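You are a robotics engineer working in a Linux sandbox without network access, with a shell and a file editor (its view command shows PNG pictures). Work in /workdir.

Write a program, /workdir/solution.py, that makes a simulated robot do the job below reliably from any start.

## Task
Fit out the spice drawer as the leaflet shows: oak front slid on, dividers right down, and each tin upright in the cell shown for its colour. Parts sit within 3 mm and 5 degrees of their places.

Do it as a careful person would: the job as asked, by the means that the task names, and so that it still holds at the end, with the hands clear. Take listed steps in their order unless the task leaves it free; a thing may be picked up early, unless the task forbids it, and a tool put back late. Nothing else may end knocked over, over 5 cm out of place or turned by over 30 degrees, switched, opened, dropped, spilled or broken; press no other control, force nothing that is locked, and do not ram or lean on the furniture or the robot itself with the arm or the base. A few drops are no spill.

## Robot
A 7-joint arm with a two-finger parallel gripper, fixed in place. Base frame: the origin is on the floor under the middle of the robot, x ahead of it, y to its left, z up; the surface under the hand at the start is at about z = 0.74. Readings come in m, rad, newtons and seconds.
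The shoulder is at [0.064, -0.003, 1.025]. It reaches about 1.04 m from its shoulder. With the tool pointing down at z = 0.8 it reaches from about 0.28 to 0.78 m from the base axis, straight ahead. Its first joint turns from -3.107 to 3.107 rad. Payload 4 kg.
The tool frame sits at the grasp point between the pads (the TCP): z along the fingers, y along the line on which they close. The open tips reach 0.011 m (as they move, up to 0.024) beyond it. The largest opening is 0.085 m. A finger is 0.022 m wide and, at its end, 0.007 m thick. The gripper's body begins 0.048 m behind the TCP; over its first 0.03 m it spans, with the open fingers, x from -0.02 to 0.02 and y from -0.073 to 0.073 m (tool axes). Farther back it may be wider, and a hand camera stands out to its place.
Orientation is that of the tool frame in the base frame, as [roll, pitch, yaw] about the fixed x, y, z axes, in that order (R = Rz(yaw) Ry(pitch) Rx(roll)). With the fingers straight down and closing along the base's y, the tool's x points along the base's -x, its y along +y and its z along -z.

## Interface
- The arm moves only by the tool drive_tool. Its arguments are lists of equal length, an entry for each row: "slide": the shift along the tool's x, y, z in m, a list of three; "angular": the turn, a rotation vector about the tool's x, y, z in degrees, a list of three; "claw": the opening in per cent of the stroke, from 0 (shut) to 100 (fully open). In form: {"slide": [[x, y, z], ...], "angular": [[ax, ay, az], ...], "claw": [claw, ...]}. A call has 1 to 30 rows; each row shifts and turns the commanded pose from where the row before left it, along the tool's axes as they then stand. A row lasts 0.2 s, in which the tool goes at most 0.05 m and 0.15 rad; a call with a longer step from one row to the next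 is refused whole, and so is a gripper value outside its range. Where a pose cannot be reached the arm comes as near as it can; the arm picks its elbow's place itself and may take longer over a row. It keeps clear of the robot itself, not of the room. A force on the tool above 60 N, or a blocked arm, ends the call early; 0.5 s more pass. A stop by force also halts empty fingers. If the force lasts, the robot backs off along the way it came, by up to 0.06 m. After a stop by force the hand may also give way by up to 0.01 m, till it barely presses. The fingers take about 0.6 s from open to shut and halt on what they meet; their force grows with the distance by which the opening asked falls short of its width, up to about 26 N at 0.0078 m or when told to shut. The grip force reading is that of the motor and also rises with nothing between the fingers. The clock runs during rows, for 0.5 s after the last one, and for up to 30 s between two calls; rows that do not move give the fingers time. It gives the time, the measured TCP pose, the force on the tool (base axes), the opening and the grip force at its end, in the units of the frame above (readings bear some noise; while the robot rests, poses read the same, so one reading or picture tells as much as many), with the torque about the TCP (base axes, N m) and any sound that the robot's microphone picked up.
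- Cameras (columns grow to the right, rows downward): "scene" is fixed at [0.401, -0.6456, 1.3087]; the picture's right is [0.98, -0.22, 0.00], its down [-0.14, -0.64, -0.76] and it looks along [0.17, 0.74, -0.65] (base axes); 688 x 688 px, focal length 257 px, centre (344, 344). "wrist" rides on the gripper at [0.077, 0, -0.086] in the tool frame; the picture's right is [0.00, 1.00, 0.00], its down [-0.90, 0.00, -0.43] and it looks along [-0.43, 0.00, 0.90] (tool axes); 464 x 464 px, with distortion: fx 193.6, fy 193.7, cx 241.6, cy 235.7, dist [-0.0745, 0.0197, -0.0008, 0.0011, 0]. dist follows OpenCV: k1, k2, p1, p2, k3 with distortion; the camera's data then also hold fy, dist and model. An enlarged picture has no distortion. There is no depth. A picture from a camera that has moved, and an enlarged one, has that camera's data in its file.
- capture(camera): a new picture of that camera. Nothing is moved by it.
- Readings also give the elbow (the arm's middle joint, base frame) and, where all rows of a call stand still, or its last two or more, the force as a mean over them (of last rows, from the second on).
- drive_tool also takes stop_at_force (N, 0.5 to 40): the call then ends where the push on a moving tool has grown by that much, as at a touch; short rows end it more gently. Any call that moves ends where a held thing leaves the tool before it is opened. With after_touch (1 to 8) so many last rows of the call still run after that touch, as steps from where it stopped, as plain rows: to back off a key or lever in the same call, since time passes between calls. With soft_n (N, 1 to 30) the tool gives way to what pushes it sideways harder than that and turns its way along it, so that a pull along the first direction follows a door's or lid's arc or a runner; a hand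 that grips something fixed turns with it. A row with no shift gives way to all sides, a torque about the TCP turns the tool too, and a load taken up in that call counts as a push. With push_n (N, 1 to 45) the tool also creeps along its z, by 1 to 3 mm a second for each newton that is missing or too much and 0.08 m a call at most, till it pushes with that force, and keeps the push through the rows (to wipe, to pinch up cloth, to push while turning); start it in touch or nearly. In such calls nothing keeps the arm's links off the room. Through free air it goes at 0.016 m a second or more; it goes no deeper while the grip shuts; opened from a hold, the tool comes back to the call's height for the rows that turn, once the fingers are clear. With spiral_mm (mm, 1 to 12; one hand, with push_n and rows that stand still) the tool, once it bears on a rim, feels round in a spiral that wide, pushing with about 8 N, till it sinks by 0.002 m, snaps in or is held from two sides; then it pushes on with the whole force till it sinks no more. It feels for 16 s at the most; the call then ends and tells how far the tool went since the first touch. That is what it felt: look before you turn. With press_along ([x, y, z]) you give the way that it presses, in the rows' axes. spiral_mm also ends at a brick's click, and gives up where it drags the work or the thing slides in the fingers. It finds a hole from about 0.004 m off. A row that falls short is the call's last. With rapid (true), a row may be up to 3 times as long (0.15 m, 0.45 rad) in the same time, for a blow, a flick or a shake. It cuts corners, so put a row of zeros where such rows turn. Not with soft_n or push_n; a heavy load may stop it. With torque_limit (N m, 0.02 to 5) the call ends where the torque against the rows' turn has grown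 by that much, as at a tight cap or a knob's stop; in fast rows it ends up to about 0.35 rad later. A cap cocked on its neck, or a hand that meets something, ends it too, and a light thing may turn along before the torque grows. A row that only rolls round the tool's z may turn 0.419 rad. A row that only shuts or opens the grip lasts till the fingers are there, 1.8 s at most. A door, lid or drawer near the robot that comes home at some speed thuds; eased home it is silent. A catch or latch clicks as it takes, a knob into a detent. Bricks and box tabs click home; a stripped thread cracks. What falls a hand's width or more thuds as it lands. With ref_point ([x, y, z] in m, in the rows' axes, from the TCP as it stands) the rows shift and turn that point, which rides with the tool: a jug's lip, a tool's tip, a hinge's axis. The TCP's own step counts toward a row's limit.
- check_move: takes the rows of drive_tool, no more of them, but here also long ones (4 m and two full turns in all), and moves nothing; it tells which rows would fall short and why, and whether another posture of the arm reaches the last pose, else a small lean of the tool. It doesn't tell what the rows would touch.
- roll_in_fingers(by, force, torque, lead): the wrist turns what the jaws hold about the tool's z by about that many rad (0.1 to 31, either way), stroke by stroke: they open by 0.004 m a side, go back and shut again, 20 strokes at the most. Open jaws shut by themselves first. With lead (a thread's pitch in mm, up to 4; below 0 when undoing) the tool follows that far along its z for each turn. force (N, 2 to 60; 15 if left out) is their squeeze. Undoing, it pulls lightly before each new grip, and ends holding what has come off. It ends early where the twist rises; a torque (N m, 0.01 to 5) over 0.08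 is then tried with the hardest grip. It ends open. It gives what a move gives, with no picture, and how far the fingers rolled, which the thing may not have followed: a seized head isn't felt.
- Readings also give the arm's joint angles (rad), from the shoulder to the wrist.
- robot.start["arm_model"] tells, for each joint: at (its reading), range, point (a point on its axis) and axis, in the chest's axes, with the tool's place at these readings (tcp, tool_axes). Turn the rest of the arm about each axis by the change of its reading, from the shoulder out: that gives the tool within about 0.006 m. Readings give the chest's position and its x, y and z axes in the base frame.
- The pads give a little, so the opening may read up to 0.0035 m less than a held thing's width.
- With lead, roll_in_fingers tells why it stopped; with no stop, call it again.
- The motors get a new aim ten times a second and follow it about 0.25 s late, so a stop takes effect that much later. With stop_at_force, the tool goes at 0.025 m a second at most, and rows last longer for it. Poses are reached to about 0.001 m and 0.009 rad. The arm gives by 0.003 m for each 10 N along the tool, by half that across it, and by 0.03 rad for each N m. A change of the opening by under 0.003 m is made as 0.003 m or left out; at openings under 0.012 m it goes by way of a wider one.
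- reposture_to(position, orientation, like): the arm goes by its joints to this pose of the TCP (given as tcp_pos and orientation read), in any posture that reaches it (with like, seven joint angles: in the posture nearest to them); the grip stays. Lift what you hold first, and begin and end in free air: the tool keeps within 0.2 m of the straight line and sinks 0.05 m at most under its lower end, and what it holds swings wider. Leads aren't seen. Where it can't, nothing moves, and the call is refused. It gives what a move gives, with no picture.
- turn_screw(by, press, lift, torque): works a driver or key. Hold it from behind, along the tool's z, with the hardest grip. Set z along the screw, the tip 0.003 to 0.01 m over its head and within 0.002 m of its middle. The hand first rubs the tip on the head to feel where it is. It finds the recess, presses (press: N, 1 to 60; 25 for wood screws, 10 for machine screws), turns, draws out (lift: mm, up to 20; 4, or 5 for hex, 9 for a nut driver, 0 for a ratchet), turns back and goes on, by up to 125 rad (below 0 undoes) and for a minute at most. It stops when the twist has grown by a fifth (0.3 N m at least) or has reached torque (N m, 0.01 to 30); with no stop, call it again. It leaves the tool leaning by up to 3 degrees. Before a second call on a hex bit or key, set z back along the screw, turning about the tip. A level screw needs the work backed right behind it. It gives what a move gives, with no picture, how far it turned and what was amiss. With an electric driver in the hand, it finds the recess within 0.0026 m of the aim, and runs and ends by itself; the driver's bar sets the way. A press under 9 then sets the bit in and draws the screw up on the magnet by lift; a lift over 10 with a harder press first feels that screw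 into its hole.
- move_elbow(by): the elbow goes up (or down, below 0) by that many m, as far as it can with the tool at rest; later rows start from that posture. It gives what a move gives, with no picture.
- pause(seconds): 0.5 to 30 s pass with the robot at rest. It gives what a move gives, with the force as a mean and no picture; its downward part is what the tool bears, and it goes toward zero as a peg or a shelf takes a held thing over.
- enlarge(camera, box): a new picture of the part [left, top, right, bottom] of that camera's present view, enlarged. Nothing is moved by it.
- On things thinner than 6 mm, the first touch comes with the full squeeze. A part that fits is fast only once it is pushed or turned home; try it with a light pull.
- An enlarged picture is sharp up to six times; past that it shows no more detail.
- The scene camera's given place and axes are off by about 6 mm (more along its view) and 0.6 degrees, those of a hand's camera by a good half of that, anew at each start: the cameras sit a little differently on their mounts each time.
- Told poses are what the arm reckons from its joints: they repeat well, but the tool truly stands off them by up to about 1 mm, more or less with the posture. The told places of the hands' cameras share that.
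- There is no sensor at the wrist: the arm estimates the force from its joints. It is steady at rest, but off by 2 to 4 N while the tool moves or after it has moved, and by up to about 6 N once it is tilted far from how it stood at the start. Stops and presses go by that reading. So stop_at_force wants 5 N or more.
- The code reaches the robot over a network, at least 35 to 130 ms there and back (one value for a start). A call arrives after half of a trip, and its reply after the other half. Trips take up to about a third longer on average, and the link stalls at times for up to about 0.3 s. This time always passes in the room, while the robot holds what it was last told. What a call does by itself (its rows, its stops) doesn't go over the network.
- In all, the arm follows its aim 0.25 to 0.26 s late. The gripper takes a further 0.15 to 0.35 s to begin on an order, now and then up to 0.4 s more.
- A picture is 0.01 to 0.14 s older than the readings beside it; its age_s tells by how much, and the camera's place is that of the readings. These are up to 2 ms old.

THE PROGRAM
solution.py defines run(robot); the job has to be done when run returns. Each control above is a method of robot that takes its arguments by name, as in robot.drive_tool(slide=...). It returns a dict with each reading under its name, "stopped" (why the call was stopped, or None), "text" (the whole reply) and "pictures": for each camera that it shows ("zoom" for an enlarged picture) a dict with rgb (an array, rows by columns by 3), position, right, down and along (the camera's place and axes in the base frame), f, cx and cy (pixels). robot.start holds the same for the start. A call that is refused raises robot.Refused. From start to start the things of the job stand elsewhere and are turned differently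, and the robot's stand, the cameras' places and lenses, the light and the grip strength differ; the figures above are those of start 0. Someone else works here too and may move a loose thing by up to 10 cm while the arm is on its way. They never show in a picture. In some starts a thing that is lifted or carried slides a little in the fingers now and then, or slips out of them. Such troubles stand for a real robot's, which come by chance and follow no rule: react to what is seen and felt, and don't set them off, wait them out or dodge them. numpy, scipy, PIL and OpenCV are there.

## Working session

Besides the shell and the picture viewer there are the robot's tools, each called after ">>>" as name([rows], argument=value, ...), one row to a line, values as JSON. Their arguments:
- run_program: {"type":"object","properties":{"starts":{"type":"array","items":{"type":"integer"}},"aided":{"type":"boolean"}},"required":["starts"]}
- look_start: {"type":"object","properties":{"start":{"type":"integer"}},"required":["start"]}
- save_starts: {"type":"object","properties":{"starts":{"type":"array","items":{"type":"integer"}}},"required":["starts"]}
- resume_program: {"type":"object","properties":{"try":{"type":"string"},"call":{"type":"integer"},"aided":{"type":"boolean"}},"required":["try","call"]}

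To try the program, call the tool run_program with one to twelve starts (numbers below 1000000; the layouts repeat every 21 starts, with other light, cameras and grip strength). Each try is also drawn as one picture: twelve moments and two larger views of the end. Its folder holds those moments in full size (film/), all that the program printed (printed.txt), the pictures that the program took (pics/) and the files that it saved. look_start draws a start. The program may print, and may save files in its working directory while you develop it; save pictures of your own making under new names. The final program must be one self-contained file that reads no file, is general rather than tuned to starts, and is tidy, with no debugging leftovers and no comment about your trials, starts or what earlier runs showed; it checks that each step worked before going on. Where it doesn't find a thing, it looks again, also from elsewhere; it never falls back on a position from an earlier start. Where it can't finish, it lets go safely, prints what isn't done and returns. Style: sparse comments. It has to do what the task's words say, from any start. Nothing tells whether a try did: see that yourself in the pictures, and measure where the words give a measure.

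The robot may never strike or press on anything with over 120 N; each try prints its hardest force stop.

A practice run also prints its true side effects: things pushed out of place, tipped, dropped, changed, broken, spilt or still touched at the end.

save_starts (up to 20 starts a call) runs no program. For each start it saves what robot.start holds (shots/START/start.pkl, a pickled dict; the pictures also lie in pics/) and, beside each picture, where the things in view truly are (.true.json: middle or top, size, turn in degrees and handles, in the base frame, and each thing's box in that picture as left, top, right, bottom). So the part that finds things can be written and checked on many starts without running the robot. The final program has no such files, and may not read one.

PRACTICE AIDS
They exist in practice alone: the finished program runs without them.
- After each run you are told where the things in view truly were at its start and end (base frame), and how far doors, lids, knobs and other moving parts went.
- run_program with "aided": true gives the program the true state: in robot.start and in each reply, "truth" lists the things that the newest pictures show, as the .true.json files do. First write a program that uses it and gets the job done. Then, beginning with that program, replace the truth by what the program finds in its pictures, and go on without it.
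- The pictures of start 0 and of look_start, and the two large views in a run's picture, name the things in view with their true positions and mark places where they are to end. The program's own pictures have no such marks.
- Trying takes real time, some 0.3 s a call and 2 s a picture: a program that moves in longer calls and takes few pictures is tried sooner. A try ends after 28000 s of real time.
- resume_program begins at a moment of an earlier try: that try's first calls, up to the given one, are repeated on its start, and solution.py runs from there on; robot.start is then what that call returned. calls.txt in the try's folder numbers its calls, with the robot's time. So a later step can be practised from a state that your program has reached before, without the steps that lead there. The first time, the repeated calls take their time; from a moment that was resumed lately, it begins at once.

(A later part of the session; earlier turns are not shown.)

```bash
cd /workdir && cat src/e_parts.py
```

```text
ON_TABLE = (0.01, 0.01, 0.0005, 0, 0, 0.1)
ANY_WAY = (0.01, 0.01, 0.01, 0.3, 0.3, 0.1)
DRAWER_SHAPE, RAILS_SHAPE, RACK_SHAPE = drawer_shape(), rails_shape(), rack_shape()

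# Shapes as they show when stored, in full and when seated; the edges that tell which way round a board is;
# the top's height in store; the turns to search; the support in far views that needs no closer look.
Kind = namedtuple('Kind', 'name stored whole seated marks height yaws sure')


def divider_kind(name, size, slots, turn, sure):
    shapes = [divider_shape(size, slots, showing) for showing in (0.028, size[2], 0)]
    marks = Shape(size, divider_marks(slots), 0.002)
    return Kind(name, *shapes, marks, TABLE + RACK_FLOOR + size[2], np.arange(0, 180, turn) * DEG, sure)


FRONT_KIND = Kind('oak front', *[front_shape()] * 3, Shape(FRONT, front_marks(), 0.002),
                  TABLE + FRONT[2], np.arange(0, 360, 3) * DEG, 0.4)
LONG_KIND = divider_kind('long divider', LONG, GROOVES[2:], 1, 0.47)
SHORT_KIND = divider_kind('short divider', SHORT, [0], 2, 0.58)
TIN_KIND = Kind('tin', Cylinder(TIN[2]), Cylinder(TIN[2]), Cylinder(0.03), None, TABLE + TIN[2], [0.0], 0.4)
KINDS = TIN_KIND, FRONT_KIND, LONG_KIND, SHORT_KIND

# The leaflet's two rows, each from the rear to the front; a tin's colour in shade, daylight and sun.
TINTS = {
    'cinnamon': ((72, 47, 32), (150, 99, 63), (200, 155, 115)),
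    'paprika': ((98, 43, 34), (178, 77, 60), (240, 165, 148)),
    'turmeric': ((150, 118, 41), (216, 186, 68), (242, 230, 150)),
    'thyme': ((52, 68, 40), (101, 130, 80), (176, 205, 150)),
    'cloves': ((38, 36, 31), (72, 65, 55), (130, 122, 108)),

    'ginger': ((122, 68, 34), (204, 128, 60), (248, 190, 130)),
    'poppy seed': ((46, 54, 72), (82, 101, 136), (147, 178, 222)),
    'mace': ((122, 74, 67), (200, 137, 137), (244, 190, 195)),
    'nutmeg': ((145, 130, 110), (210, 203, 188), (238, 233, 224)),
    'juniper': ((82, 57, 78), (142, 102, 148), (226, 178, 220)),
}

# A part's place in the drawer, the height above it at which it enters, and the turns that fit as well.
Step = namedtuple('Step', 'name kind place entry turns tint')


def leaflet_steps():
    floor = FLOOR - DRAWER[2]
    front = frame(((DRAWER[0] + FRONT[1]) / 2 + 0.0011, 0, FRONT[2] - DRAWER[2] + 0.001), np.pi / 2 * Z)
    steps = [Step('oak front', FRONT_KIND, front, 0.055, [0], None),
             Step('long divider', LONG_KIND, frame((0, 0, floor + LONG[2])), -floor, [0, 180], None)]
    for k, x in enumerate(GROOVES):
        place = frame((x, 0, floor + SHORT[2]), np.pi / 2 * Z)
        steps.append(Step(f'short divider {k + 1}', SHORT_KIND, place, -floor, [0, 180], None))
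    for k, spice in enumerate(TINTS):
        place = frame(((k % 5 - 2) * PITCH, (0.5 - k // 5) * PITCH, floor + TIN[2]))
        steps.append(Step(f'{spice} tin', TIN_KIND, place, TIN[2], [45, 135, -45, -135], k))
    return steps


def tint_votes(shot, pose):
    """For a tin's lid and wall, how badly each tint explains the pixels; the pixels' weight comes last."""
    knots = np.array([[np.multiply(tint[0], 0.6), *tint, (255, 255, 255)] for tint in TINTS.values()])
    share = np.linspace(0, 1, 8, endpoint=False)[:, None]
    ramps = (knots[:, :-1, None] * (1 - share) + knots[:, 1:, None] * share).reshape(len(TINTS), -1, 3)
    usual = np.repeat([0.1, 0.5, 0.3, 0.1], 8) / 8
    viewer, out, radius = apply(inv(pose), shot.pose[:3, 3]), TIN_KIND.whole.out, TIN[0] / 2
    facing = out[out @ viewer - radius > 0.2 * np.linalg.norm(viewer)]
    votes = np.zeros((2, len(TINTS) + 1))
    for row, rings in zip(votes, ([out[:len(out) * int(unit(viewer)[2] > 0.2)] * r for r in (0.014, 0.019)],
                                  [facing * radius - depth * Z for depth in (0.008, 0.014, 0.02, 0.026)])):
        uv = shot.pixels(apply(pose, np.vstack(rings)))
        uv = uv[shot.shows(uv)]
        if len(uv):
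            colours = shot.sample(shot.rgb, uv[None])[0]
            apart = ((np.log(colours + 25)[:, None, None] - np.log(ramps + 25)) ** 2).sum(-1)
            likely = (1 + apart / 0.0075) ** -3 @ usual
            weight = np.clip((255 - colours.min(1)) / 80, 0.02, 1)
            row[:] = *-weight @ np.log(likely / (likely.sum(1, keepdims=True) + 1e-3) + 0.02), weight.sum()
    return votes


def lettering(shots, pose):
    """How clearly a line of thin strokes crosses the end of a tin that the pose takes for its lid; faintly, if that is hidden."""
    span = np.linspace(-0.02, 0.02, 81)
    disc = np.dstack([*np.meshgrid(span, span), np.zeros((81, 81))])
    kernel, marks = cv2.getStructuringElement(cv2.MORPH_ELLIPSE, (7, 7)), []
    for shot in shots:
        uv = shot.pixels(apply(pose, disc))
        if unit(apply(inv(pose), shot.pose[:3, 3]))[2] > 0.35 and shot.shows(uv[15:-15, 15:-15]).all():
            lid = np.log(shot.sample(shot.smooth, uv) + 15).mean(2)
            strokes = cv2.morphologyEx(lid, cv2.MORPH_CLOSE, kernel) - cv2.morphologyEx(lid, cv2.MORPH_OPEN, kernel)
            bars = [cv2.warpAffine(strokes, cv2.getRotationMatrix2D((40, 40), angle, 1), (81, 81))[37:44, 12:69].mean(0)
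                    for angle in range(0, 180, 6)]
            lows = np.percentile(bars, 25, axis=1)
            marks.append(lows.max() - np.median(lows))
    return max(marks, default=0.012)


def seam(shots, pose):
    """How clearly a dark line runs round a tin below the end that the pose takes for its lid."""
    out, depths, dips = TIN_KIND.whole.out, np.arange(0.013, 0.022, 0.00025), [0.0]
    for shot in shots:
        facing = out[out @ unit(apply(inv(pose), shot.pose[:3, 3])) > 0.28]
        uv = shot.pixels(apply(pose, facing[:, None] * TIN[0] / 2 - np.outer(depths, Z)))
        uv = uv[shot.shows(uv).all(1)]
        if len(uv) > 5:
            wall = np.log(shot.sample(shot.smooth, uv) + 15).mean(2)
            dips.append(np.median(np.minimum(wall[:, :-12], wall[:, 12:]) - wall[:, 6:-6], axis=0).max())
    return max(dips)


def resting(shape, position, turn):
    """A part turned that way, with its middle over the position and its lowest point at that height."""
    pose = frame(turn=turn[:3, :3]) @ frame(shape.size[2] / 2 * Z)
    return frame(position - apply(pose, shape.hull())[:, 2].min() * Z) @ pose


def attitudes(kind):
    """The ways in which a part may lie or lean, but for turning it over."""
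    if kind is TIN_KIND:
        angles = [(yaw, lean, 0) for lean in np.arange(0, 91, 15) * DEG
                  for yaw in np.linspace(0, 2 * np.pi, int(24 * np.sin(lean)) + 1, endpoint=False)]
    else:
        step = 0.016 / kind.whole.size[0]
        angles = lattice(np.arange(0, np.pi, step), (0, step, -step), np.arange(-75, 91, 15) * DEG)
    return list(Rotation.from_euler('ZYX', angles).as_matrix())


class Part:
    def __init__(self, kind, pose, shape=None):
        self.kind, self.pose, self.shape = kind, pose, shape or kind.stored
        self.size, self.votes = self.shape.size, np.zeros((2, len(TINTS) + 1))

    def corners(self, margin=0.0):
        return apply(self.pose, self.shape.corners(margin))

    def hull(self):
        return apply(self.pose, self.shape.hull())

    def middle(self):
        return apply(self.pose, -self.size[2] / 2 * Z)

    def tipped(self):
        return tilt(self.pose) > 3 * DEG

    def flipped(self, axis):
        return turned_about(self.pose, self.middle(), np.pi * self.pose[:3, :3] @ axis)

    def distance(self, points):
        q = np.abs(apply(inv(self.pose), points) + self.size[2] / 2 * Z)
        if self.kind is TIN_KIND:
            q = np.stack([np.hypot(q[..., 0], q[..., 1]), q[..., 2]], -1) - self.size[1:] / 2
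        else:
            q = q - self.size / 2
        return np.linalg.norm(q.clip(0), axis=-1) + q.max(-1).clip(None, 0)

    def body(self):
        """Points all through the part."""
        axes = [np.linspace(-half, half, int(half / 0.005) + 2) for half in self.size / 2]
        points = apply(self.pose, lattice(*axes) - self.size[2] / 2 * Z)
        return points[self.distance(points) < 1e-4]

    def learn_tint(self, shots):
        self.votes += sum(tint_votes(shot, self.pose) for shot in shots)

    def tint_costs(self):
        return (self.votes[:, :-1] / (self.votes[:, -1:] + 10)).sum(0)


class Scene:
    """Looks about and keeps track of the drawer, the loose parts and the steps that are done.

    part is the one in the hand and held its pose in the tool frame; lost are parts as they were last known.
    """

    def __init__(self, robot):
        self.robot, self.arm = robot, Arm(robot)
        self.eye = Eye(robot, self.arm)
        self.todo, self.done = leaflet_steps(), []
        self.drawer = self.rack = self.part = self.held = None
        self.loose, self.lost, self.examined = [], [], []

    def seat(self, step):
        return Part(step.kind, self.drawer.pose @ step.place, step.kind.seated)

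    def things(self):
        things = self.loose + [self.drawer, self.rack] + [self.seat(step) for step in self.done]
        return [thing for thing in things if thing and thing is not self.part]

    def clearance(self, points, skip=None):
        """How far the points stay from the table, the leaflet at its back and the things; and from which thing.

        The heights of table and rack are well known, so they need less of a margin.
        """
        room = [(min(points[:, 2].min() - TABLE + 0.008, (0.85 + 0.5 * (points[:, 2] - TABLE) - points[:, 0]).min()), None)]
        room += [(thing.distance(points + 0.008 * Z * (thing is self.rack)).min(), thing) for thing in self.things()
                 if thing is not skip and thing.distance(points[:1])[0] < 0.35]
        return min(room, key=lambda r: r[0])

    def high(self, tool):
        """The same tool pose, at the height for passing over everything."""
        top = max([TABLE + FLOOR + TIN[2]] + [part.hull()[:, 2].max() for part in self.loose if part is not self.part])
        lowest = apply(tool, hand_points(0.0))[:, 2].min()
        if self.part:
            lowest = min(lowest, apply(tool @ self.held, self.part.shape.hull())[:, 2].min())
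        return raised(tool, max(top + 0.017 - lowest, 0))

    def way_to(self, tool):
        here = self.high(self.arm.aim)
        rise = [here] if here[2, 3] - self.arm.aim[2, 3] > 0.002 else []
        return rise + [self.high(pose) for pose in self.arm.path(here, self.high(tool), 0.038)]

    def view_from(self, camera, yaw, lean=0.0):
        pose = tool_down((0, 0, 0), yaw, lean)
        return frame(camera - apply(pose, self.eye.mount[:3, 3])) @ pose

    def survey(self, shift=0.0):
        arm, shots = self.arm, []
        ys = np.array([-0.5, -0.2, 0.1, 0.4]) + shift
        ys = ys[::-1] if arm.pose[1, 3] > 0 else ys
        arm.go(self.high(arm.aim), width=0.085, wait=1)
        for x, y in [(0.47, y) for y in ys] + [(0.66 - abs(shift), y * 0.9) for y in ys[::-1]]:
            pose = self.view_from(np.array([x, y, TABLE + 0.44]), 0.0, 12 * DEG)
            (arm.go if shots else arm.unwind)(pose)
            tag('survey')  # DEV
            shots.append(self.eye.look(apply(arm.pose @ self.eye.mount, [[-0.75, -1.15, 1], [0.75, 0.3, 1]])))
        return shots

    def look_round(self, part, margin=0.03):
        """Close pictures of a part from three sides; of a tipped tin, two of them show its ends."""
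        azimuth, shots = self.arm.azimuth(part.pose), []
        sides, top = np.array([-110, 0, 110]) * DEG, max(part.hull()[:, 2].max(), TABLE + 0.05)
        out = 0.17 if abs(part.pose[2, 0]) > 0.5 else 0.1
        if part.kind is TIN_KIND and part.tipped():
            end = wrap(np.arctan2(*part.pose[1::-1, 2]) - azimuth + np.pi / 2, np.pi) - np.pi / 2
            sides, out = np.clip(end + np.array([0, 90, 180]) * DEG, -160 * DEG, 160 * DEG), 0.17
        above = np.r_[part.middle()[:2], top + 0.18]
        for yaw in azimuth + sides:
            views = [self.view_from(above + r * np.array([np.cos(yaw), np.sin(yaw), 0]), yaw) for r in (out, 0.1, 0.05)]
            view = next((v for v in views if np.hypot(*v[:2, 3]) > 0.3 and self.arm.spare_reach(v) > -0.03), views[1])
            self.arm.go(*self.way_to(view), width=0.085)
            tag('round ' + part.kind.name)  # DEV
            shots.append(self.eye.look(part.corners(margin)))
        return shots

    def hide_seated(self, shots):
        for shot, step in itertools.product(shots, self.done):
            if step.kind is TIN_KIND or step.kind is FRONT_KIND:
                shot.hide(self.seat(step).hull())
        return shots

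    def find_drawer(self, shots):
        """Finds the drawer; the first time, its close views also calibrate the camera."""
        height, known = TABLE + DRAWER[2], self.drawer
        area = around(known.pose, 0.13) if known else AREA
        poses = search(shots, DRAWER_SHAPE, area, height, np.arange(0, 180, 2) * DEG, 4, cell=0.003)
        pose, score = best_fit(shots, DRAWER_SHAPE, poses + ([known.pose] if known else []), ON_TABLE)
        log('drawer far', pose[:3, 3], round(score, 2))  # DEV
        if known and gap(pose, known.pose) < 0.003 and abs(wrap(heading(pose) - heading(known.pose), np.pi)) < DEG:
            return
        if score < 0.15:
            raise Trouble('the drawer is not to be seen')
        pose = pose @ frame(turn=np.pi * Z * (pose[0, 1] < 0))
        close, alone = [], []
        for x, y, z, yaw in ((-0.07, 0.03, 0.2, 90), (-0.15, 0, 0.17, 180), (0.07, 0.03, 0.2, 90), (0.19, 0, 0.17, 0)):
            self.arm.go(self.view_from(apply(pose, [x, y, z]), heading(pose) + yaw * DEG))
            tag('drawer')  # DEV
            in_view = box_corners((max(x - 0.17, -0.17), -0.075, 0), (min(x + 0.17, 0.17), 0.075, 0))
            close.append(self.eye.look(apply(pose, in_view)))
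        for shot in close:
            yaws = heading(pose) + np.array([-1, 0, 1]) * DEG
            guesses = search([shot], DRAWER_SHAPE, around(pose, 0.025), height, yaws, 4, cell=0.0015, apart=0.005)
            alone.append(best_fit([shot], DRAWER_SHAPE, guesses + [pose], (0.01, 0.01, 0.005, 0.01, 0.01, 0.03))[0])
        alone += [fit([shot], DRAWER_SHAPE, pose, ON_TABLE) for shot in shots]
        pose = fit(close + shots, DRAWER_SHAPE, raised(pose, height - pose[2, 3]), (0.01, 0.01, 0, 0, 0, 0.05),
                   (0.001, 0.002, 0.001, 0.001), None if self.done else alone)
        log('drawer', pose[:3, 3], heading(pose) / DEG, [round(support([s], DRAWER_SHAPE, pose), 2) for s in close], 'cal', self.eye.offset[:3, 3] * 1e3, rotvec(self.eye.offset) / DEG)  # DEV
        if support(close, DRAWER_SHAPE, pose) < (0.2 if self.done else 0.4):
            raise Trouble('the drawer is not to be made out')
        ends = [pose, pose @ frame(turn=np.pi * Z)]
        rank = (lambda end: end[:3, 0] @ known.pose[:3, 0]) if self.done else (lambda end: support(close, RAILS_SHAPE, end))
        self.drawer = Part(None, max(ends, key=rank), DRAWER_SHAPE)

    def missing(self, kind):
        return sum(step.kind is kind for step in self.todo) - sum(part.kind is kind for part in self.loose)

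    def is_free(self, part):
        """Whether the part's middle lies clear of all that is known already."""
        middle = apply(part.pose, np.outer([-0.25, 0, 0.25], X) * part.size - 0.004 * Z)
        return all(thing.distance(middle).min() > 0.002 for thing in self.things())

    def standing(self, shots, kind, guesses):
        """The best fit for a part that stands as it is stored, and its support."""
        stances = [frame()]
        if self.rack and kind.whole.size[1] < 0.01:
            # A divider that has dropped may lean in its slot, or stand on the rack beside it.
            stances += [frame(turn=8 * DEG * X), frame(turn=-8 * DEG * X), frame((RACK[2] - RACK_FLOOR) * Z)]
        poses = [raised(guess, kind.height - guess[2, 3]) @ stance for guess in guesses for stance in stances]
        pose, score = best_fit(shots, kind.stored, poses, ON_TABLE)
        return Part(kind, frame(pose[:3, 3], heading(pose) * Z)), score

    def candidates(self, shots, kind):
        """Standing parts of a kind that the shots may show, with their support; the likeliest first."""
        near = self.rack or next((part for part in self.loose if part.kind is LONG_KIND), None)
        area = around(near.pose, 0.25) if near and kind is SHORT_KIND else AREA
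        poses = search(shots, kind.stored, area, kind.height, kind.yaws, self.missing(kind) + 8)
        fits = [self.standing(shots, kind, [pose]) for pose in poses]
        log('find', kind.name, np.round([score for _, score in fits], 2))  # DEV
        return [fits[k] for k in np.argsort([0.02 * k - score for k, (_, score) in enumerate(fits)])]

    def add(self, part, shots):
        if part.kind is TIN_KIND:
            part.learn_tint(shots)
        self.loose.append(part)

    def find(self, shots):
        """Adds the missing parts that stand: first those that show clearly, then those that a closer look bears out."""
        doubtful, misses = [], Counter()
        for kind in filter(self.missing, KINDS):
            for part, score in self.candidates(shots, kind):
                if score > kind.sure and self.missing(kind) and self.is_free(part):
                    self.add(part, shots)
                elif score > kind.sure / 2.5:
                    doubtful.append(part)
        for part in doubtful:
            kind = part.kind
            if self.missing(kind) and misses[kind.name] < 3 and self.is_free(part):
                close, yaws = self.look_round(part), heading(part.pose) + np.arange(-2, 3) * DEG
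                guesses = search(close, kind.stored, around(part.pose, 0.012), kind.height, yaws, 2, 0.001, 0.003)
                part, score = self.standing(close, kind, [part.pose] + guesses)
                score = max(score, support(close, kind.stored, as_each_shows(close, kind.stored, part.pose)))
                log('closer', kind.name, part.pose[:3, 3], 0.0, round(score, 2))  # DEV
                if score > 0.7 * kind.sure and self.is_free(part):
                    self.add(part, shots + close)
                else:
                    misses[kind.name] += 1

    def squared(self, shots, part):
        """The part's pose and support if it is taken to rest squarely on the table or on the rack."""
        shape, up = part.kind.whole, part.pose[2, :3]
        own = np.round(up / np.abs(up).max() / 1.99)
        turn = frame(turn=np.cross(part.pose[:3, :3] @ own, Z)) @ part.pose
        turn = frame(turn=np.cross(turn[:3, :3] @ own, Z)) @ turn
        poses = [resting(shape, np.r_[part.middle()[:2], TABLE + level], turn) for level in (0, RACK_FLOOR, RACK[2])]
        poses = [pose for pose in poses if np.abs(apply(pose, shape.hull()) - part.hull()).max() < 0.01]
        return best_fit(shots, shape, poses, np.r_[0.01 * (own == 0), 0.1 * (own != 0)])

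    def part_near(self, shots, former, reach):
        """The part of that kind that shows best near the former one, whichever way it lies or leans, and its support."""
        kind, shape, span = former.kind, former.kind.whole, np.arange(-reach, reach + 0.001, 0.005)
        things = [thing for thing in self.things() if thing is not former]
        shots, spot = [without(shot, things) for shot in shots], np.r_[former.middle()[:2], TABLE]
        shifts = lattice(span, span, (0.002, 0.016, 0.055, 0.093))
        propped = np.min([thing.distance(spot + shifts) for thing in things], axis=0) < 0.04
        shifts = shifts[propped | (shifts[:, 2] < 0.02)]
        turns = [resting(shape, spot, turn) for turn in attitudes(kind) + [former.pose]]
        poses = [fit(shots, shape, pose, ANY_WAY, (0.008, 0.004, 0.002, 0.001)) for pose in sift(shots, shape, turns, shifts, 16)]
        part = Part(kind, max(poses + [fit(shots, shape, former.pose, ANY_WAY)], key=lambda pose: support(shots, shape, pose)), shape)
        if kind is TIN_KIND:
            part.pose = max((part.pose, part.flipped(Y)),
                            key=lambda end: lettering(shots, end) + seam(shots, end) + 0.004 * end[:3, 2] @ former.pose[:3, 2])
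        else:
            part.pose = max((part.flipped(axis) for axis in (0 * X, X, Y, Z)), key=lambda pose: support(shots, kind.marks, pose))
        part.pose, score = best_fit(shots, shape, [part.pose], ANY_WAY, reaches=(0.002, 0.001))
        pose, square = self.squared(shots, part)
        log('near', kind.name, part.middle(), round(heading(part.pose) / DEG), round(tilt(part.pose) / DEG), 'support %.2f square %.2f' % (score, square), kind.marks and round(support(shots, kind.marks, part.pose), 2))  # DEV
        flat = square > 0.75 * score
        part.pose = pose if flat else part.pose
        poses = as_each_shows(shots, shape, part.pose)
        score = support(shots, shape, poses)
        if kind is TIN_KIND:
            score = score * (1 if flat else 0.8) + min(lettering(shots, part.pose) + seam(shots, part.pose), 0.1)
        else:
            score = min(score, 2 * support(shots, kind.marks, poses))
        log('  final %.2f' % score)  # DEV
        return part, score * all(thing.distance(part.middle()) > shape.size[1] / 4 for thing in things if thing.kind)

    def examine(self, part):
        """Looks closely at a part that is not as it was stored, to see how it lies; False if it isn't there."""
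        shots = self.look_round(part, 0.04)
        found, score = self.part_near(shots, part, 0.04)
        if score > 0.3:
            part.pose, part.shape = found.pose, found.shape
            if part.kind is TIN_KIND:
                part.learn_tint(shots)
        return score > 0.3

    def find_fallen(self, shots):
        """Adds missing parts that have fallen, searching where parts were lost, and for tins all over the table."""
        for former in self.lost:
            if self.missing(former.kind) and self.is_free(former):
                part, score = self.part_near(shots, former, 0.1)
                if score < 0.3:
                    part, score = self.part_near(self.look_round(former, 0.08), former, 0.1)
                if score > 0.25 and self.examine(part):
                    self.loose.append(part)
        if self.missing(TIN_KIND):
            spots = lattice(np.arange(0.35, 0.85, 0.15), np.arange(-0.525, 0.55, 0.15), [TIN_KIND.height])
            found = sorted((self.part_near(shots, Part(TIN_KIND, frame(spot)), 0.08) for spot in spots), key=lambda f: -f[1])
            for part, score in found[:6]:
                if self.missing(TIN_KIND) and score > 0.15 and self.is_free(part) and self.examine(part):
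                    self.loose.append(part)

    def find_rack(self):
        """The long divider is stored in the rack's last row, the short ones in the other two."""
        long, shorts = ([part.pose for part in self.loose if part.kind is kind] for kind in (LONG_KIND, SHORT_KIND))
        if long and shorts and not self.rack:
            side = np.sign(apply(inv(long[0]), shorts[0][:3, 3])[1])
            self.rack = Part(None, long[0] @ frame((0, side * 0.038, TABLE + RACK[2] - long[0][2, 3])), RACK_SHAPE)

    def take_stock(self):
        """Finds the drawer and all that is still to go in, looking again from elsewhere for what is missing."""
        self.lost += [part for part in self.loose if part not in self.lost]
        self.loose, shots = [], []
        for shift in (0.0, -0.12):
            shots += self.survey(shift)
            self.find_drawer(shots)
            self.find(shots)
            self.find_rack()
            self.find_fallen(shots)
            if not any(map(self.missing, KINDS)):
                break
        self.lost = [part for part in self.lost if self.missing(part.kind) and self.is_free(part)]
        for p in self.loose: log('  part', p.kind.name, p.pose[:3, 3], round(heading(p.pose) / DEG, 1), round(tilt(p.pose) / DEG), list(TINTS)[p.tint_costs().argmin()] if p.kind is TIN_KIND else '')  # DEV

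    def notice(self, shot, pose):
        """Checks that no tin stands near the pose that wasn't there before."""
        shape = TIN_KIND.stored
        for guess in search([shot], shape, around(pose, 0.12), TIN_KIND.height, [0.0], 4):
            tin = Part(TIN_KIND, fit([shot], shape, guess, ON_TABLE))
            if (support([shot], shape, tin.pose) > 0.33 and self.is_free(tin)
                    and all(gap(tin.pose, other) > 0.01 for other in self.examined)):
                self.examined.append(tin.pose)
                log('noticed', tin.pose[:3, 3], support([shot], shape, tin.pose))  # DEV
                raise Trouble('a tin has been moved')

    def choose_tin(self, step, parts):
        """The tin that the step needs, by the best match of all their colours."""
        tints, looked = [other.tint for other in self.todo if other.kind is TIN_KIND], []
        column = tints.index(step.tint)
        while True:
            # Spare rows stand for tins that were not found.
            costs = np.array([part.tint_costs()[tints] for part in parts] + [[5.0] * len(tints)] * self.missing(TIN_KIND))
            rows, columns = linear_sum_assignment(costs)
            best, total = rows[columns == column][0], costs[rows, columns].sum()
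            costs[best, column] = 1e3
            rows, columns = linear_sum_assignment(costs)
            doubtful = [k for k in (best, rows[columns == column][0]) if k < len(parts) and k not in looked]
            log('choose', step.name, 'margin', round(costs[rows, columns].sum() - total, 1))  # DEV
            if costs[rows, columns].sum() - total > 3.5 or not doubtful:
                return parts[best] if best < len(parts) else None
            looked.append(doubtful[0])
            parts[doubtful[0]].learn_tint(self.look_round(parts[doubtful[0]], 0.0))
```

```bash
cd /workdir && head -c 29000 src/f_job.py
```

```text
# The tool's pose, the part's pose in the tool, the width held, the opening on the way in;
# the room that the hand has, and what is in its way.
Grasp = namedtuple('Grasp', 'cost tool held width opening room blocker', defaults=[None] * 4 + [0.0, None])

# Ways to put a part down, each with the number of grips that it then still needs to stand upright.
RESTS = [(0, frame())] + [(grips, frame(turn=side * np.pi / 2 * axis)) for grips, axis in ((1, Y), (2, X)) for side in (1, -1)]
GRIP_COST = 5


def rests(shape, held, opening):
    """Those ways that leave the hand pointing well down and clear of the table."""
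    for grips, rest in RESTS:
        tool = rest @ inv(held)
        if tool[2, 2] < -np.cos(58 * DEG) and apply(tool, hand_points(opening))[:, 2].min() > apply(rest, shape.hull())[:, 2].min():
            # By its grooves, the front comes upright in one go.
            yield grips - int(shape is FRONT_KIND.whole and rest[2, 1] > 0.5), rest


def pinch(base, width, depth, slant):
    """The tool over the base, closing along its y and slanted about that, with the fingers' foremost corner so deep."""
    pad = (0.01 * np.cos(slant) + 0.011 * abs(np.sin(slant)) - depth) * Z
    return base @ tool_down(pad, 0.0, slant) @ frame((0.01 - tip_reach(width)) * Z)


def tin_holds():
    """Holds from all sides: cost, the tool's pose in the tin's frame, width and openings."""
    for slant, depth in itertools.product(np.arange(-150, 151, 7.5) * DEG, (0.017, 0.03, 0.042, 0.055, 0.068)):
        hold = tool_down(-depth * Z, 0.0, slant) @ frame((0.01 - tip_reach(TIN[0])) * Z)
        yield 0.3 * abs(slant) + 10 * abs(depth - 0.0425 + 0.02 * np.cos(slant)), hold, TIN[0], (0.078, 0.064)


def board_holds(kind):
    """Likewise for a board: by its faces, or from one face by its edges, its grooves or its finger pull."""
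    (a, b), h = kind.whole.size[:2] / 2, kind.whole.size[2]
    xs, on_face = (0.015, -0.015, 0.045, -0.045), {side: frame((0, side * b, 0), -side * np.pi / 2 * X) for side in (1, -1)}
    rims = [frame((x, 0, -h * k), k * np.pi * X) for x in xs for k in (0, 1)]
    rims += [frame((side * a, 0, -h / 2), side * np.pi / 2 * Y) for side in (1, -1)]
    spots = [(cost, rim, 2 * b, depth, (2 * b + 0.02, 2 * b + 0.012)) for rim in rims for cost, depth in ((0, 0.022), (0.7, 0.013))]
    if kind is FRONT_KIND:
        spots += [(0.7, frame(-0.052 * Z) @ on_face[1] @ frame(turn=np.pi / 2 * Z), 0.068, 0.0055, (0.073,)),
                  (0.7, frame(-(h + PULL[2]) / 2 * Z) @ on_face[-1], h - PULL[2], 0.0055, (0.085,))]
    else:
        spots += [(0.7, frame((x, 0, -h / 2)) @ face, h, 0.0055, (h + 0.012, h + 0.006)) for x in xs for face in on_face.values()]
    for (cost, base, width, depth, openings), slant, spin in itertools.product(spots, np.arange(-45, 46, 7.5) * DEG, (0, np.pi)):
        hold = pinch(base @ frame(turn=spin * Z), width, depth, slant)
        yield cost + 5 * abs(base[0, 3]), hold, width, openings


class Job(Scene):
    """Handles the parts; trim is added to the aim in the drawer, to make up for how far off the tins have landed."""

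    def __init__(self, robot):
        super().__init__(robot)
        self.trim, self.grasp, self.failed, self.asides = np.zeros(3), None, [], []

    def best_place(self, step, held):
        """Of the step's places, the handiest for a part that is held that way, after how far it lies out of reach."""
        ways = []
        for angle in step.turns:
            place = step.place @ frame(turn=angle * DEG * Z)
            tool = raised(self.drawer.pose @ place, step.entry + 0.015) @ inv(held)
            ways.append((max(-self.arm.spare_reach(tool), 0), abs(self.arm.split(tool)[1]), place))
        return min(ways, key=lambda way: 100 * way[0] + way[1])[::2]

    def can_get_to(self, tool):
        """Whether the arm reaches the pose, and also the way there from above."""
        before = tool @ frame(-0.06 * Z)
        return all(map(self.arm.can_reach, (tool, self.arm.within_reach(before), self.arm.within_reach(self.high(before)))))

    def fallen_grasps(self, part):
        """Ways to take a part that does not stand; a tin is taken with the jaws closing on the level."""
        if part.kind is TIN_KIND:
            axis = frame(part.pose[:3, 3], np.arctan2(*part.pose[1::-1, 2]) * Z) @ frame(turn=tilt(part.pose) * Y)
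            bases = [axis @ frame(turn=spin * Z) for spin in np.arange(0, 360, 15) * DEG]
            bases, holds = [base for base in bases if abs(base[2, 1]) < 0.3], tin_holds()
        else:
            # A board that is a little askew to the fingers turns to fit them.
            bases = [raised(turned_about(part.pose, part.middle(), skew * part.pose[:3, 0]), 0.02 * abs(skew))
                     for skew in (0, 3 * DEG, -3 * DEG)]
            holds = board_holds(part.kind)
        for (cost, hold, width, openings), base in itertools.product(holds, bases):
            tool = base @ hold
            cost += 10 * np.linalg.norm(np.cross(base[:3, 2], part.pose[:3, 2]))
            if tool[2, 2] < -np.cos(58 * DEG) and self.can_get_to(tool):
                grips, rest = next(rests(part.kind.whole, inv(hold), openings[0]), (0, None))
                yaw = abs(self.arm.split(tool)[1])
                palm = hand_points(openings[-1])[hand_points(openings[-1])[:, 2] < -0.02]
                if rest is not None and yaw < 150 * DEG and part.distance(apply(tool, palm)).min() > 0.002:
                    cost += GRIP_COST * grips + 2 + tool[2, 2] + (rest @ hold)[2, 2] + yaw / 10
                    for k, opening in enumerate(openings):
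                        yield Grasp(cost + 0.2 * k, tool, inv(hold), width, opening)

    def grasps(self, part):
        """Ways to take a part that stands; far out, the hand tips towards it."""
        if part.kind is TIN_KIND:
            azimuth = self.arm.azimuth(part.pose) - heading(part.pose)
            bases = [(part.pose @ frame(turn=(azimuth + a * DEG) * Z), 0.0, 0.027, abs(a) / 300) for a in range(-120, 121, 15)]
            openings = (0.072, 0.062)
        elif part.kind is FRONT_KIND:
            bases, openings = [(part.pose, x, 0.03, abs(x) * 20) for x in (0, -0.015, 0.015)], (0.046, 0.036)
        else:
            depths = ((0.02 if part.kind is SHORT_KIND else 0.027, 0), (0.008, 1.5))
            bases, openings = [(part.pose @ frame(turn=a * Z), 0.0, *depth) for a in (0, np.pi) for depth in depths], (0.022,)
        step = next(step for step in self.todo if step.kind is part.kind)
        for (base, x, depth, cost), lean in itertools.product(bases, np.array([0, 8, -8, 16, -16, 24, -24]) * DEG):
            hold = pinch(frame(x * X), part.size[1], depth, lean)
            cost += 200 * self.best_place(step, inv(hold))[0]
            pad, inward = apply(hold, (tip_reach(part.size[1]) - 0.01) * Z), np.sign(apply(inv(base), self.arm.shoulder)[1])
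            for tip in np.arange(0, 20) * DEG:
                tool = base @ turned_about(hold, pad, -inward * tip * X)
                if self.arm.spare_reach(raised(tool, 0.015)) > 0:
                    for k, opening in enumerate(openings):
                        yield Grasp(cost + abs(lean) + 5 * tip + 0.2 * k, tool, inv(hold), part.size[1], opening)
                    break

    def plan_grasp(self, part, worst=np.inf):
        """The best grasp, given the room for the hand and those that have failed before."""
        best = Grasp(worst)
        for grasp in sorted(self.fallen_grasps(part) if part.tipped() else self.grasps(part), key=lambda grasp: grasp.cost):
            if grasp.cost > best.cost:
                break
            hand = hand_points(grasp.opening)
            room, nearest = self.clearance(apply(grasp.tool, np.vstack([hand, hand[::3] - 0.03 * Z, hand[::3] - 0.06 * Z])), part)
            cost = grasp.cost + 100 * max(0.014 - room, 0) + 1000 * max(0.004 - room, 0)
            cost += sum(alike(tool, grasp.tool, 0.01) for tool in self.failed)
            if cost < best.cost:
                best = grasp._replace(cost=cost, room=room, blocker=nearest if room < 0.002 else None)
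        return best

    def grasp_for(self, part):
        grasp = self.plan_grasp(part)
        if grasp.tool is None:
            raise Trouble(f'the {part.kind.name} is out of reach')
        log('grasp', part.kind.name, round(grasp.cost, 2), grasp.tool[:3, 3], 'yaw', round(heading(grasp.tool) / DEG), 'lean', self.arm.split(grasp.tool)[0] / DEG, grasp.width, grasp.opening, 'pad', inv(grasp.held)[:3, 3] * 1e3)  # DEV
        return grasp

    def holds_it(self):
        return -max(0.0035, 0.1 * self.grasp.width) < self.arm.width - self.grasp.width

    def move(self, *tools, **options):
        """Moves the tool and checks that what it holds is still there; False if it met something."""
        arm, part = self.arm, self.part
        done = arm.go(*tools, **options)
        if part and (not self.holds_it() or 'left the tool' in (arm.stopped or '')):
            self.part, arm.load = None, np.zeros(3)
            part.pose = arm.pose @ self.held
            raise Slipped(f'the {part.kind.name} slipped out of the fingers')
        if not done and 'stop_at_force' not in options:
            raise Trouble('the arm did not get where it was sent')
        return done

    def carry(self, *poses, **options):
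        """Moves the held part through these poses of its own."""
        return self.move(*[pose @ inv(self.held) for pose in poses], **options)

    def travel(self, tool, **options):
        if abs(self.arm.joints[2]) > 1.3 and not self.part:
            self.arm.unwind(tool_down((0.5, 0, TABLE + 0.3), 0.0))
        self.move(*self.way_to(tool), **options)

    def locate(self, part):
        """Looks at a standing part from where the hand will come down on it."""
        name, tool = part.kind.name, self.grasp_for(part).tool
        if part.kind is not TIN_KIND:
            # From over its middle, both ends of a board show as clean outlines.
            tool = self.view_from(part.pose[:3, 3] + 0.18 * Z, heading(tool))
        self.travel(tool, width=0.08)
        tag('pre ' + name)  # DEV
        shot = self.eye.look(part.corners(0.015))
        guesses = search([shot], part.shape, around(part.pose, 0.012), part.pose[2, 3], [heading(part.pose)], 2, 0.001, 0.003)
        guesses = [frame(guess[:3, 3], part.pose[:3, :3]) for guess in guesses]
        pose, score = best_fit([shot], part.shape, [part.pose] + guesses, ON_TABLE)
        log('pre', pose[:3, 3], 'moved', (pose[:3, 3] - part.pose[:3, 3]) * 1e3, round(wrap(heading(pose) - heading(part.pose)) / DEG, 2), 'support', round(score, 2))  # DEV
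        if score < 0.25:
            raise Trouble(f'the {name} is no longer where it was')
        part.pose = pose
        tag('wide')  # DEV
        self.notice(self.eye.look(apply(frame(pose[:3, 3]), box_corners((-0.1, -0.1, 0), (0.1, 0.1, 0)))), pose)

    def pick(self, part):
        arm, name, grasp = self.arm, part.kind.name, self.grasp_for(part)
        self.grasp, self.lost = grasp, [part] + [other for other in self.lost if other is not part]
        self.failed.append(grasp.tool)
        before = grasp.tool @ frame(-0.06 * Z)
        self.travel(before, width=grasp.opening, wait=2)
        if not self.move(before, grasp.tool, stop_at_force=8):
            raise Trouble(f'something is in the way of the {name}')
        # To catch a flat divider's edges, the fingertips have to scrape along what it lies on.
        sink = 0.004 * (grasp.width == LONG[2])
        arm.go(raised(arm.aim, grasp.tool[2, 3] - sink - arm.pose[2, 3]), free=False)
        arm.go(width=0.0, wait=7, free=False)
        if not self.holds_it() or arm.width > grasp.width + 0.003:
            raise Trouble(f'the fingers missed the {name}')
        self.part = part
        self.failed.pop()
        self.note_hold(frame((inv(arm.pose) @ grasp.tool)[:3, 3] * (X + Z)) @ grasp.held)
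        self.move(raised(arm.aim, 0.02), step=0.006)
        self.move(self.high(arm.aim), step=0.02)

    def note_hold(self, held):
        self.held, self.arm.load = held, apply(held, -self.part.size[2] * Z)

    def measure_hold(self, also=np.zeros((0, 3))):
        """Sees how the part sits in the fingers; gives the picture, with the part masked out."""
        arm, kind = self.arm, self.part.kind
        top = apply(arm.pose @ self.held, kind.whole.outline()[0])
        top = top[apply(inv(arm.pose), top)[:, 0] > -0.03]
        foot = apply(arm.pose @ self.held, kind.whole.hull()) if kind is TIN_KIND else top + 0.008 * arm.pose[:3, 0]
        tag('held ' + kind.name)  # DEV
        _REC['held'] = self.held.copy()  # DEV
        shot = self.eye.look(np.vstack([top, foot, also]))
        expected = shot.tool @ self.held
        if kind is TIN_KIND:
            guesses = [raised(expected, -slid) for slid in np.arange(0, 0.021, 0.004)]
            pose = best_fit([shot], kind.whole, guesses, (0.005, 0.0005, 0.002, 0.002, 0.002, 0.005))[0]
        else:
            pose = fit([shot], kind.whole, expected, (0.003, 0.0005, 0.0003, 0.002, 0.002, 0.005), (0.002, 0.001, 0.001))
        d = inv(expected) @ pose; log('hold', d[:3, 3] * 1e3, rotvec(d) / DEG, round(support([shot], kind.whole, pose), 2))  # DEV
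        self.note_hold(inv(shot.tool) @ pose)
        shot.hide(apply(pose, kind.whole.hull()))
        return shot

    def follow_drawer(self, shot):
        drawer = fit(self.hide_seated([shot]), DRAWER_SHAPE, self.drawer.pose, (0.003, 0.003, 0, 0, 0, 0.01))
        score = support([shot], DRAWER_SHAPE, drawer)
        d = inv(self.drawer.pose) @ drawer; log('drawer now', d[:3, 3] * 1e3, rotvec(d) / DEG, round(score, 2))  # DEV
        if score < 0.15:
            raise Trouble('the drawer is no longer where it was')
        self.drawer.pose = drawer

    def lower(self, pose, force, step=0.004):
        """Lowers the held part till it bears on something; gives how far above the pose that is."""
        self.carry(raised(pose, -0.004), step=step, stop_at_force=force, free=False)
        left = (self.arm.pose @ self.held)[2, 3] - pose[2, 3]
        log('lower left', round(left * 1e3, 1))  # DEV
        return left

    def release(self):
        arm = self.arm
        arm.go(width=min(self.grasp.width + 0.014, self.grasp.opening), wait=6, free=False)
        self.part, arm.load = None, np.zeros(3)
        self.move(arm.aim @ frame(-0.035 * Z), step=0.012)

    def set_down(self, pose):
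        self.travel(pose @ inv(self.held))
        if self.carry(raised(pose, 0.008), stop_at_force=8):
            self.lower(raised(pose, -0.012), 7, 0.0015)
        self.part.pose = self.arm.pose @ self.held
        self.release()

    def places(self, rest):
        """Poses on the table for the held part in that attitude, each with its prop: a divider on end leans on a tin."""
        shape = self.part.kind.whole
        (length, thick), yaws = shape.size[:2], np.arange(0, 360, 15) * DEG
        if abs(rest[2, 0]) > 0.5 and thick < 0.01:
            lean = thick / length + 4 * DEG
            out = (TIN[0] + thick) / 2 + 0.002 + (TIN[2] - length / 2) * lean
            poses = [resting(shape, (0, side * out, 0), frame(turn=side * lean * X) @ rest) for side in (1, -1)]
            spots = [(tin, np.r_[tin.pose[:2, 3], TABLE]) for tin in self.loose if tin.kind is TIN_KIND and not tin.tipped()]
        else:
            poses = [resting(shape, (0, 0, 0), rest)]
            spots = [(None, spot) for spot in lattice(np.arange(0.4, 0.74, 0.035), np.arange(*AREA[2:], 0.035), [TABLE])]
        return [(prop, frame(spot, yaw * Z) @ pose) for prop, spot in spots for yaw in yaws for pose in poses]

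    def roomy_places(self, rest):
        """Those that are clear of all else, the roomiest and handiest first."""
        arm, body = self.arm, Part(self.part.kind, frame()).body()
        props, poses = zip(*self.places(rest))
        bodies = np.array([apply(pose, body[::len(body) // 60]) for pose in poses])
        # Other work lies on the table behind the drawer, so only the stretch beside and before it is used.
        ahead = apply(inv(self.drawer.pose), bodies)[..., 0]
        room = np.min([bodies[..., 0] - 0.34, ahead + 0.2, 0.53 - ahead], axis=(0, 2))
        for thing in self.things() + [self.seat(step) for step in self.todo]:
            room = np.minimum(room, thing.distance(bodies).min(1) + [prop is thing for prop in props])
        handy = self.drawer.pose @ frame(0.3 * X)
        ways = [(0.1 * gap(pose, handy) + 0.01 * abs(arm.split(pose @ inv(self.held))[1]) - min(spare, 0.06), pose)
                for pose, spare in zip(poses, room) if spare > 0.015]
        return [pose for _, pose in sorted(ways, key=lambda way: way[0])]

    def plan_aside(self):
        """Where to put the held part down: upright if the grip allows, else so that the next grip does better."""
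        arm, kind, hand = self.arm, self.part.kind, hand_points(self.grasp.opening)
        for detour, (grips, rest) in itertools.product((0, 1), rests(kind.whole, self.held, self.grasp.opening)):
            for pose in self.roomy_places(rest):
                tool = pose @ inv(self.held)
                if (abs(arm.split(tool)[1]) < 140 * DEG and self.can_get_to(tool)
                        and not any(alike(pose, former, 0.06) for former in self.asides)
                        and self.clearance(apply(tool, np.vstack([hand, hand[::3] - 0.035 * Z])))[0] > 0.007
                        and self.plan_grasp(Part(kind, pose), max(GRIP_COST * (grips + detour) - 1, 2)).tool is not None):
                    log('aside', pose[:3, 3], tilt(pose) / DEG, 'lean', arm.split(tool))  # DEV
                    self.asides += [pose] * bool(grips)
                    return pose
        raise Trouble(f'there is no room to put the {kind.name} down')

    def stand_aside(self, part):
        """Takes a part up and puts it down where there is room, as often as it takes to get it upright."""
        for _ in range(5):
            if not part.tipped():
                self.locate(part)
            self.pick(part)
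            self.set_down(self.plan_aside())
            if not self.examine(part):
                break
            if not part.tipped():
                return
        raise Trouble(f'the {part.kind.name} does not stand yet')

    def drag_tools(self, part, way):
        """Poses of the shut fingers on the middle of a flat board as it shifts along the way, if they have room."""
        arm, top = self.arm, part.middle() + (part.size[1] / 2 + tip_reach(0)) * Z
        upright = [tool_down(top, heading(part.pose) + k * np.pi / 2) for k in range(4)]
        for tool in sorted(upright, key=lambda tool: abs(arm.split(tool)[1]))[:3]:
            farthest = frame(min(way, key=lambda shift: arm.spare_reach(frame(shift) @ tool)))
            tools = [frame(shift) @ inv(farthest) @ arm.within_reach(farthest @ tool) for shift in way]
            if all(self.clearance(apply(pose, hand_points(0.0)), part)[0] > 0.004 for pose in tools):
                return tools
        return []

    def plan_drag(self, part):
        """The shortest way, lengthwise and then across, to slide a flat board over the table to where it can be taken."""
        start, body, along = part.pose, part.body(), unit(part.pose[:3, 0] * (X + Y))
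        if part.kind is TIN_KIND or abs(start[2, 1]) < 0.8 or body[:, 2].min() > TABLE + 0.003:
            return []
        least = min(self.clearance(body, part)[0], 0.005) - 0.002
        for a, b in sorted(0.03 * lattice(range(-8, 9), range(-3, 4), [0])[:, :2], key=lambda legs: np.abs(legs).sum())[1:]:
            way = np.vstack([np.linspace(0, a * along, 9), a * along + np.linspace(0, b * np.cross(Z, along), 4)])
            if all(self.clearance(body + shift, part)[0] > least for shift in way):
                part.pose = frame(way[-1]) @ start
                room, part.pose = self.plan_grasp(part).room, start
                tools = self.drag_tools(part, way) if room > 0.007 else []
                if tools:
                    return tools
        return []

    def drag(self, part, tools):
        arm, name = self.arm, part.kind.name
        self.lost.append(copy.copy(part))
        log('drag', name, tools[0][:3, 3], tools[-1][:3, 3], arm.split(tools[0]))  # DEV
        self.travel(tools[0], width=0.0)
        self.move(raised(tools[0], -0.008), stop_at_force=6, free=False)
        touch = arm.pose[2, 3] - tools[0][2, 3]
        if touch > 0.009:
            raise Trouble(f'something is in the way of the {name}')
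        self.move(*[raised(tool, touch - 0.003) for tool in tools], step=0.01, free=False)
        part.pose = tools[-1] @ inv(tools[0]) @ part.pose
        if not self.examine(part):
            raise Trouble(f'the {name} has not slid along')

    def make_room(self, step, part):
        """Stands the part and all fallen tins up, and puts aside what is in the way of the fingers or in the part's place."""
        place = self.seat(step).body()
        for _ in range(10):
            awkward = [other for other in self.loose if (other.tipped() and (other is part or other.kind is TIN_KIND))
                       or (other is not part and other.distance(place).min() < 0.004)]
            target = max(awkward, key=lambda other: other.middle()[2], default=part)
            grasp = self.plan_grasp(target)
            if grasp.blocker in self.loose and self.plan_grasp(grasp.blocker).cost < grasp.cost:
                self.stand_aside(grasp.blocker)
                if target.tipped() and not self.examine(target):
                    break
            elif grasp.room < 0.004 and (tools := self.plan_drag(target)):
                self.drag(target, tools)
            elif awkward:
                self.stand_aside(target)
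            else:
                return
        raise Trouble(f'the way to the {step.name} is not clear')

    def level(self, place):
        """Presses the held part onto something flat, which sets it straight in the fingers."""
        arm, size = self.arm, self.part.size
        if self.part.kind is FRONT_KIND:
            rest = self.drawer.pose @ frame(0.02 * X) @ place
        else:
            rests = [self.drawer.pose @ frame((0, side * (DRAWER[1] - WALL) / 2, size[2]), a * Z)
                     for side in (1, -1) for a in (0, np.pi)]
            rest = min(rests, key=lambda r: abs(arm.split(r @ inv(self.held))[1]) + np.linalg.norm(r[:2, 3]))
        self.travel(rest @ inv(self.held))
        self.carry(raised(rest, 0.02), stop_at_force=8)
        left = self.lower(raised(rest, -0.012), 9, 0.002) - 0.012
        self.note_hold(inv(arm.pose) @ raised(arm.pose @ self.held, -left))
        log('level', round(left * 1e3, 1))  # DEV

    def weave_in(self, seat, step):
        """Starts a part into its grooves, weaving about as it sinks so that both sides find their way."""
        rows = np.arange(1, 58)
        weave = np.c_[np.sin(rows * np.pi / 5), np.sin(rows * np.pi / 2)] * 0.0012
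        way = np.c_[weave, step.entry - np.linspace(-0.0025, 0.005, len(rows))]
        # The front keeps off the drawer till it is past the rim.
        off = -0.002 * Y * (step.kind is FRONT_KIND)
        way = [off + (step.entry + 0.008) * Z, off + way[0] * Z] + list(way + np.outer(np.clip(1 - rows / 12, 0, 1), off))
        return self.carry(*[seat @ frame(point) for point in way], stop_at_force=12, free=False)

    def look_at_place(self, seat):
        """Looks from beside it whether the place of the held part is clear."""
        tool = self.high(self.drawer.pose @ frame(-0.07 * X) @ inv(self.drawer.pose) @ seat @ inv(self.held))
        self.travel(tool @ frame(-0.06 * X))
        tag('place')  # DEV
        shot = self.eye.look(apply(seat, self.part.shape.corners(0.05)))
        shot.hide(apply(shot.tool @ self.held, self.part.shape.hull()))
        self.notice(shot, seat)

    def insert(self, step):
        arm, kind = self.arm, step.kind
        place = self.best_place(step, self.held)[1]
        if kind is FRONT_KIND:
            self.look_at_place(self.drawer.pose @ place)
        for _ in range(4):
            seat = self.drawer.pose @ place
            self.travel(seat @ inv(self.held))
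            self.carry(raised(seat, step.entry + 0.015), step=0.015, stop_at_force=8)
            self.follow_drawer(self.measure_hold(apply(seat, box_corners((-0.03, -0.07, 0), (0.03, 0.07, 0)))))
            seat = frame(self.trim) @ self.drawer.pose @ place
            if kind is TIN_KIND or self.weave_in(seat, step):
                # The fingers on a short divider have to stop above the long one.
                end, allowed = (0.027, -0.001) if kind is SHORT_KIND else (0.0, 0.012)
                if self.lower(raised(seat, end), 10) < allowed:
                    self.loose.remove(self.part)
                    self.part.pose = seat
                    return self.release()
            log('RETRY', step.name)  # DEV
            self.move(self.high(arm.aim), step=0.01)
            if kind is not TIN_KIND:
                self.level(place)
        raise Trouble(f'the {step.name} does not go in')

    def press(self, step, force):
        """Pushes on the top of a part with the shut fingers; gives how far above its place it stays."""
        arm, seat = self.arm, self.seat(step).pose
        yaw = heading(arm.aim) - wrap(heading(arm.aim) - heading(seat), np.pi)
        tool = raised(tool_down(seat[:3, 3], yaw), tip_reach(0))
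        self.move(raised(tool, max(0.03, arm.aim[2, 3] - tool[2, 3])), width=0.0, wait=4)
        self.move(raised(tool, -0.005), step=0.005, stop_at_force=force, free=False)
        left = arm.pose[2, 3] - tool[2, 3]
        log('press left', round(left * 1e3, 1))  # DEV
        self.move(raised(arm.aim, 0.02))
        return left

    def inspect(self, step):
        """Looks straight down on a part's place; gives how far off it sits."""
        seat, shape = self.seat(step), step.kind.seated
        yaw = np.clip(self.arm.split(self.arm.aim)[1], -100 * DEG, 100 * DEG) + self.arm.azimuth(seat.pose)
        beside = 0.04 * seat.pose[:3, 1] * -1 * (step.kind is FRONT_KIND)
        self.travel(self.view_from(seat.pose[:3, 3] + beside + 0.17 * Z, yaw), width=0.07)
        tag('after ' + step.name)  # DEV
        shot = self.eye.look(apply(seat.pose, box_corners((-0.09, -0.08, 0), (0.09, 0.08, 0))))
        # A divider's ends are out of sight in the grooves.
        lengthwise = 0.003 * (step.kind in (TIN_KIND, FRONT_KIND))
        pose, score = best_fit([shot], shape, [seat.pose], (lengthwise, 0.003, 0, 0, 0, 0.01))
        if step.kind is TIN_KIND or step.kind is FRONT_KIND:
            shot.hide(apply(pose, shape.hull()))
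        self.follow_drawer(shot)
        off = (pose - self.seat(step).pose)[:2, 3]
        log('inspect', step.name, off * 1e3, round(score, 2))  # DEV
        if score < 0.2:
            raise Trouble(f'the {step.name} is not in its place')
        return off

    def centre(self, step, off):
        """Shuts the fingers on a tin along the diagonal of its cell that it is off by, which centres it."""
        arm, seat = self.arm, frame(self.trim) @ self.seat(step).pose
        tools = [seat @ tool_down((0, 0, tip_reach(TIN[0]) - 0.027), a * DEG) for a in step.turns]
        tool = max(tools, key=lambda t: abs(t[:2, 1] @ off) - 1e-5 * abs(arm.split(t)[1]))
        self.travel(tool, width=0.064)
        if self.move(tool, stop_at_force=8):
            arm.go(width=0.0, wait=6, free=False)
            arm.go(width=0.062, wait=6, free=False)
        self.move(raised(arm.aim, 0.035), step=0.012)

    def settle(self, step):
        """Brings a part that is in its place right home, and checks that."""
        if step.kind is TIN_KIND:
            off = self.inspect(step)
            self.trim = np.clip(self.trim - 0.4 * np.r_[off, 0].clip(-0.002, 0.002), -0.0015, 0.0015)
            for _ in range(3):
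                if np.linalg.norm(off) > 0.0016:
                    self.centre(step, off)
                    off = self.inspect(step)
            if np.linalg.norm(off) < 0.0028:
                return
        else:
            for force, allowed in ((10, 0.002), (16, 0.002), (24, 0.0035)):
                if self.press(step, force) < allowed and np.linalg.norm(self.inspect(step)) < 0.004:
                    return
        raise Trouble(f'the {step.name} is not in its place')

    def review(self):
        """Looks at each tin once more; one that has been shifted is centred, or else has to be done again."""
        for step in [step for step in self.done if step.kind is TIN_KIND]:
            self.done.remove(step)
            self.todo.append(step)
            if np.linalg.norm(self.inspect(step)) > 0.0022:
                self.settle(step)
            self.done.append(self.todo.pop())

    def fit_part(self, step):
        parts = [part for part in self.loose if part.kind is step.kind]
        if step.kind is TIN_KIND:
            part = self.choose_tin(
```

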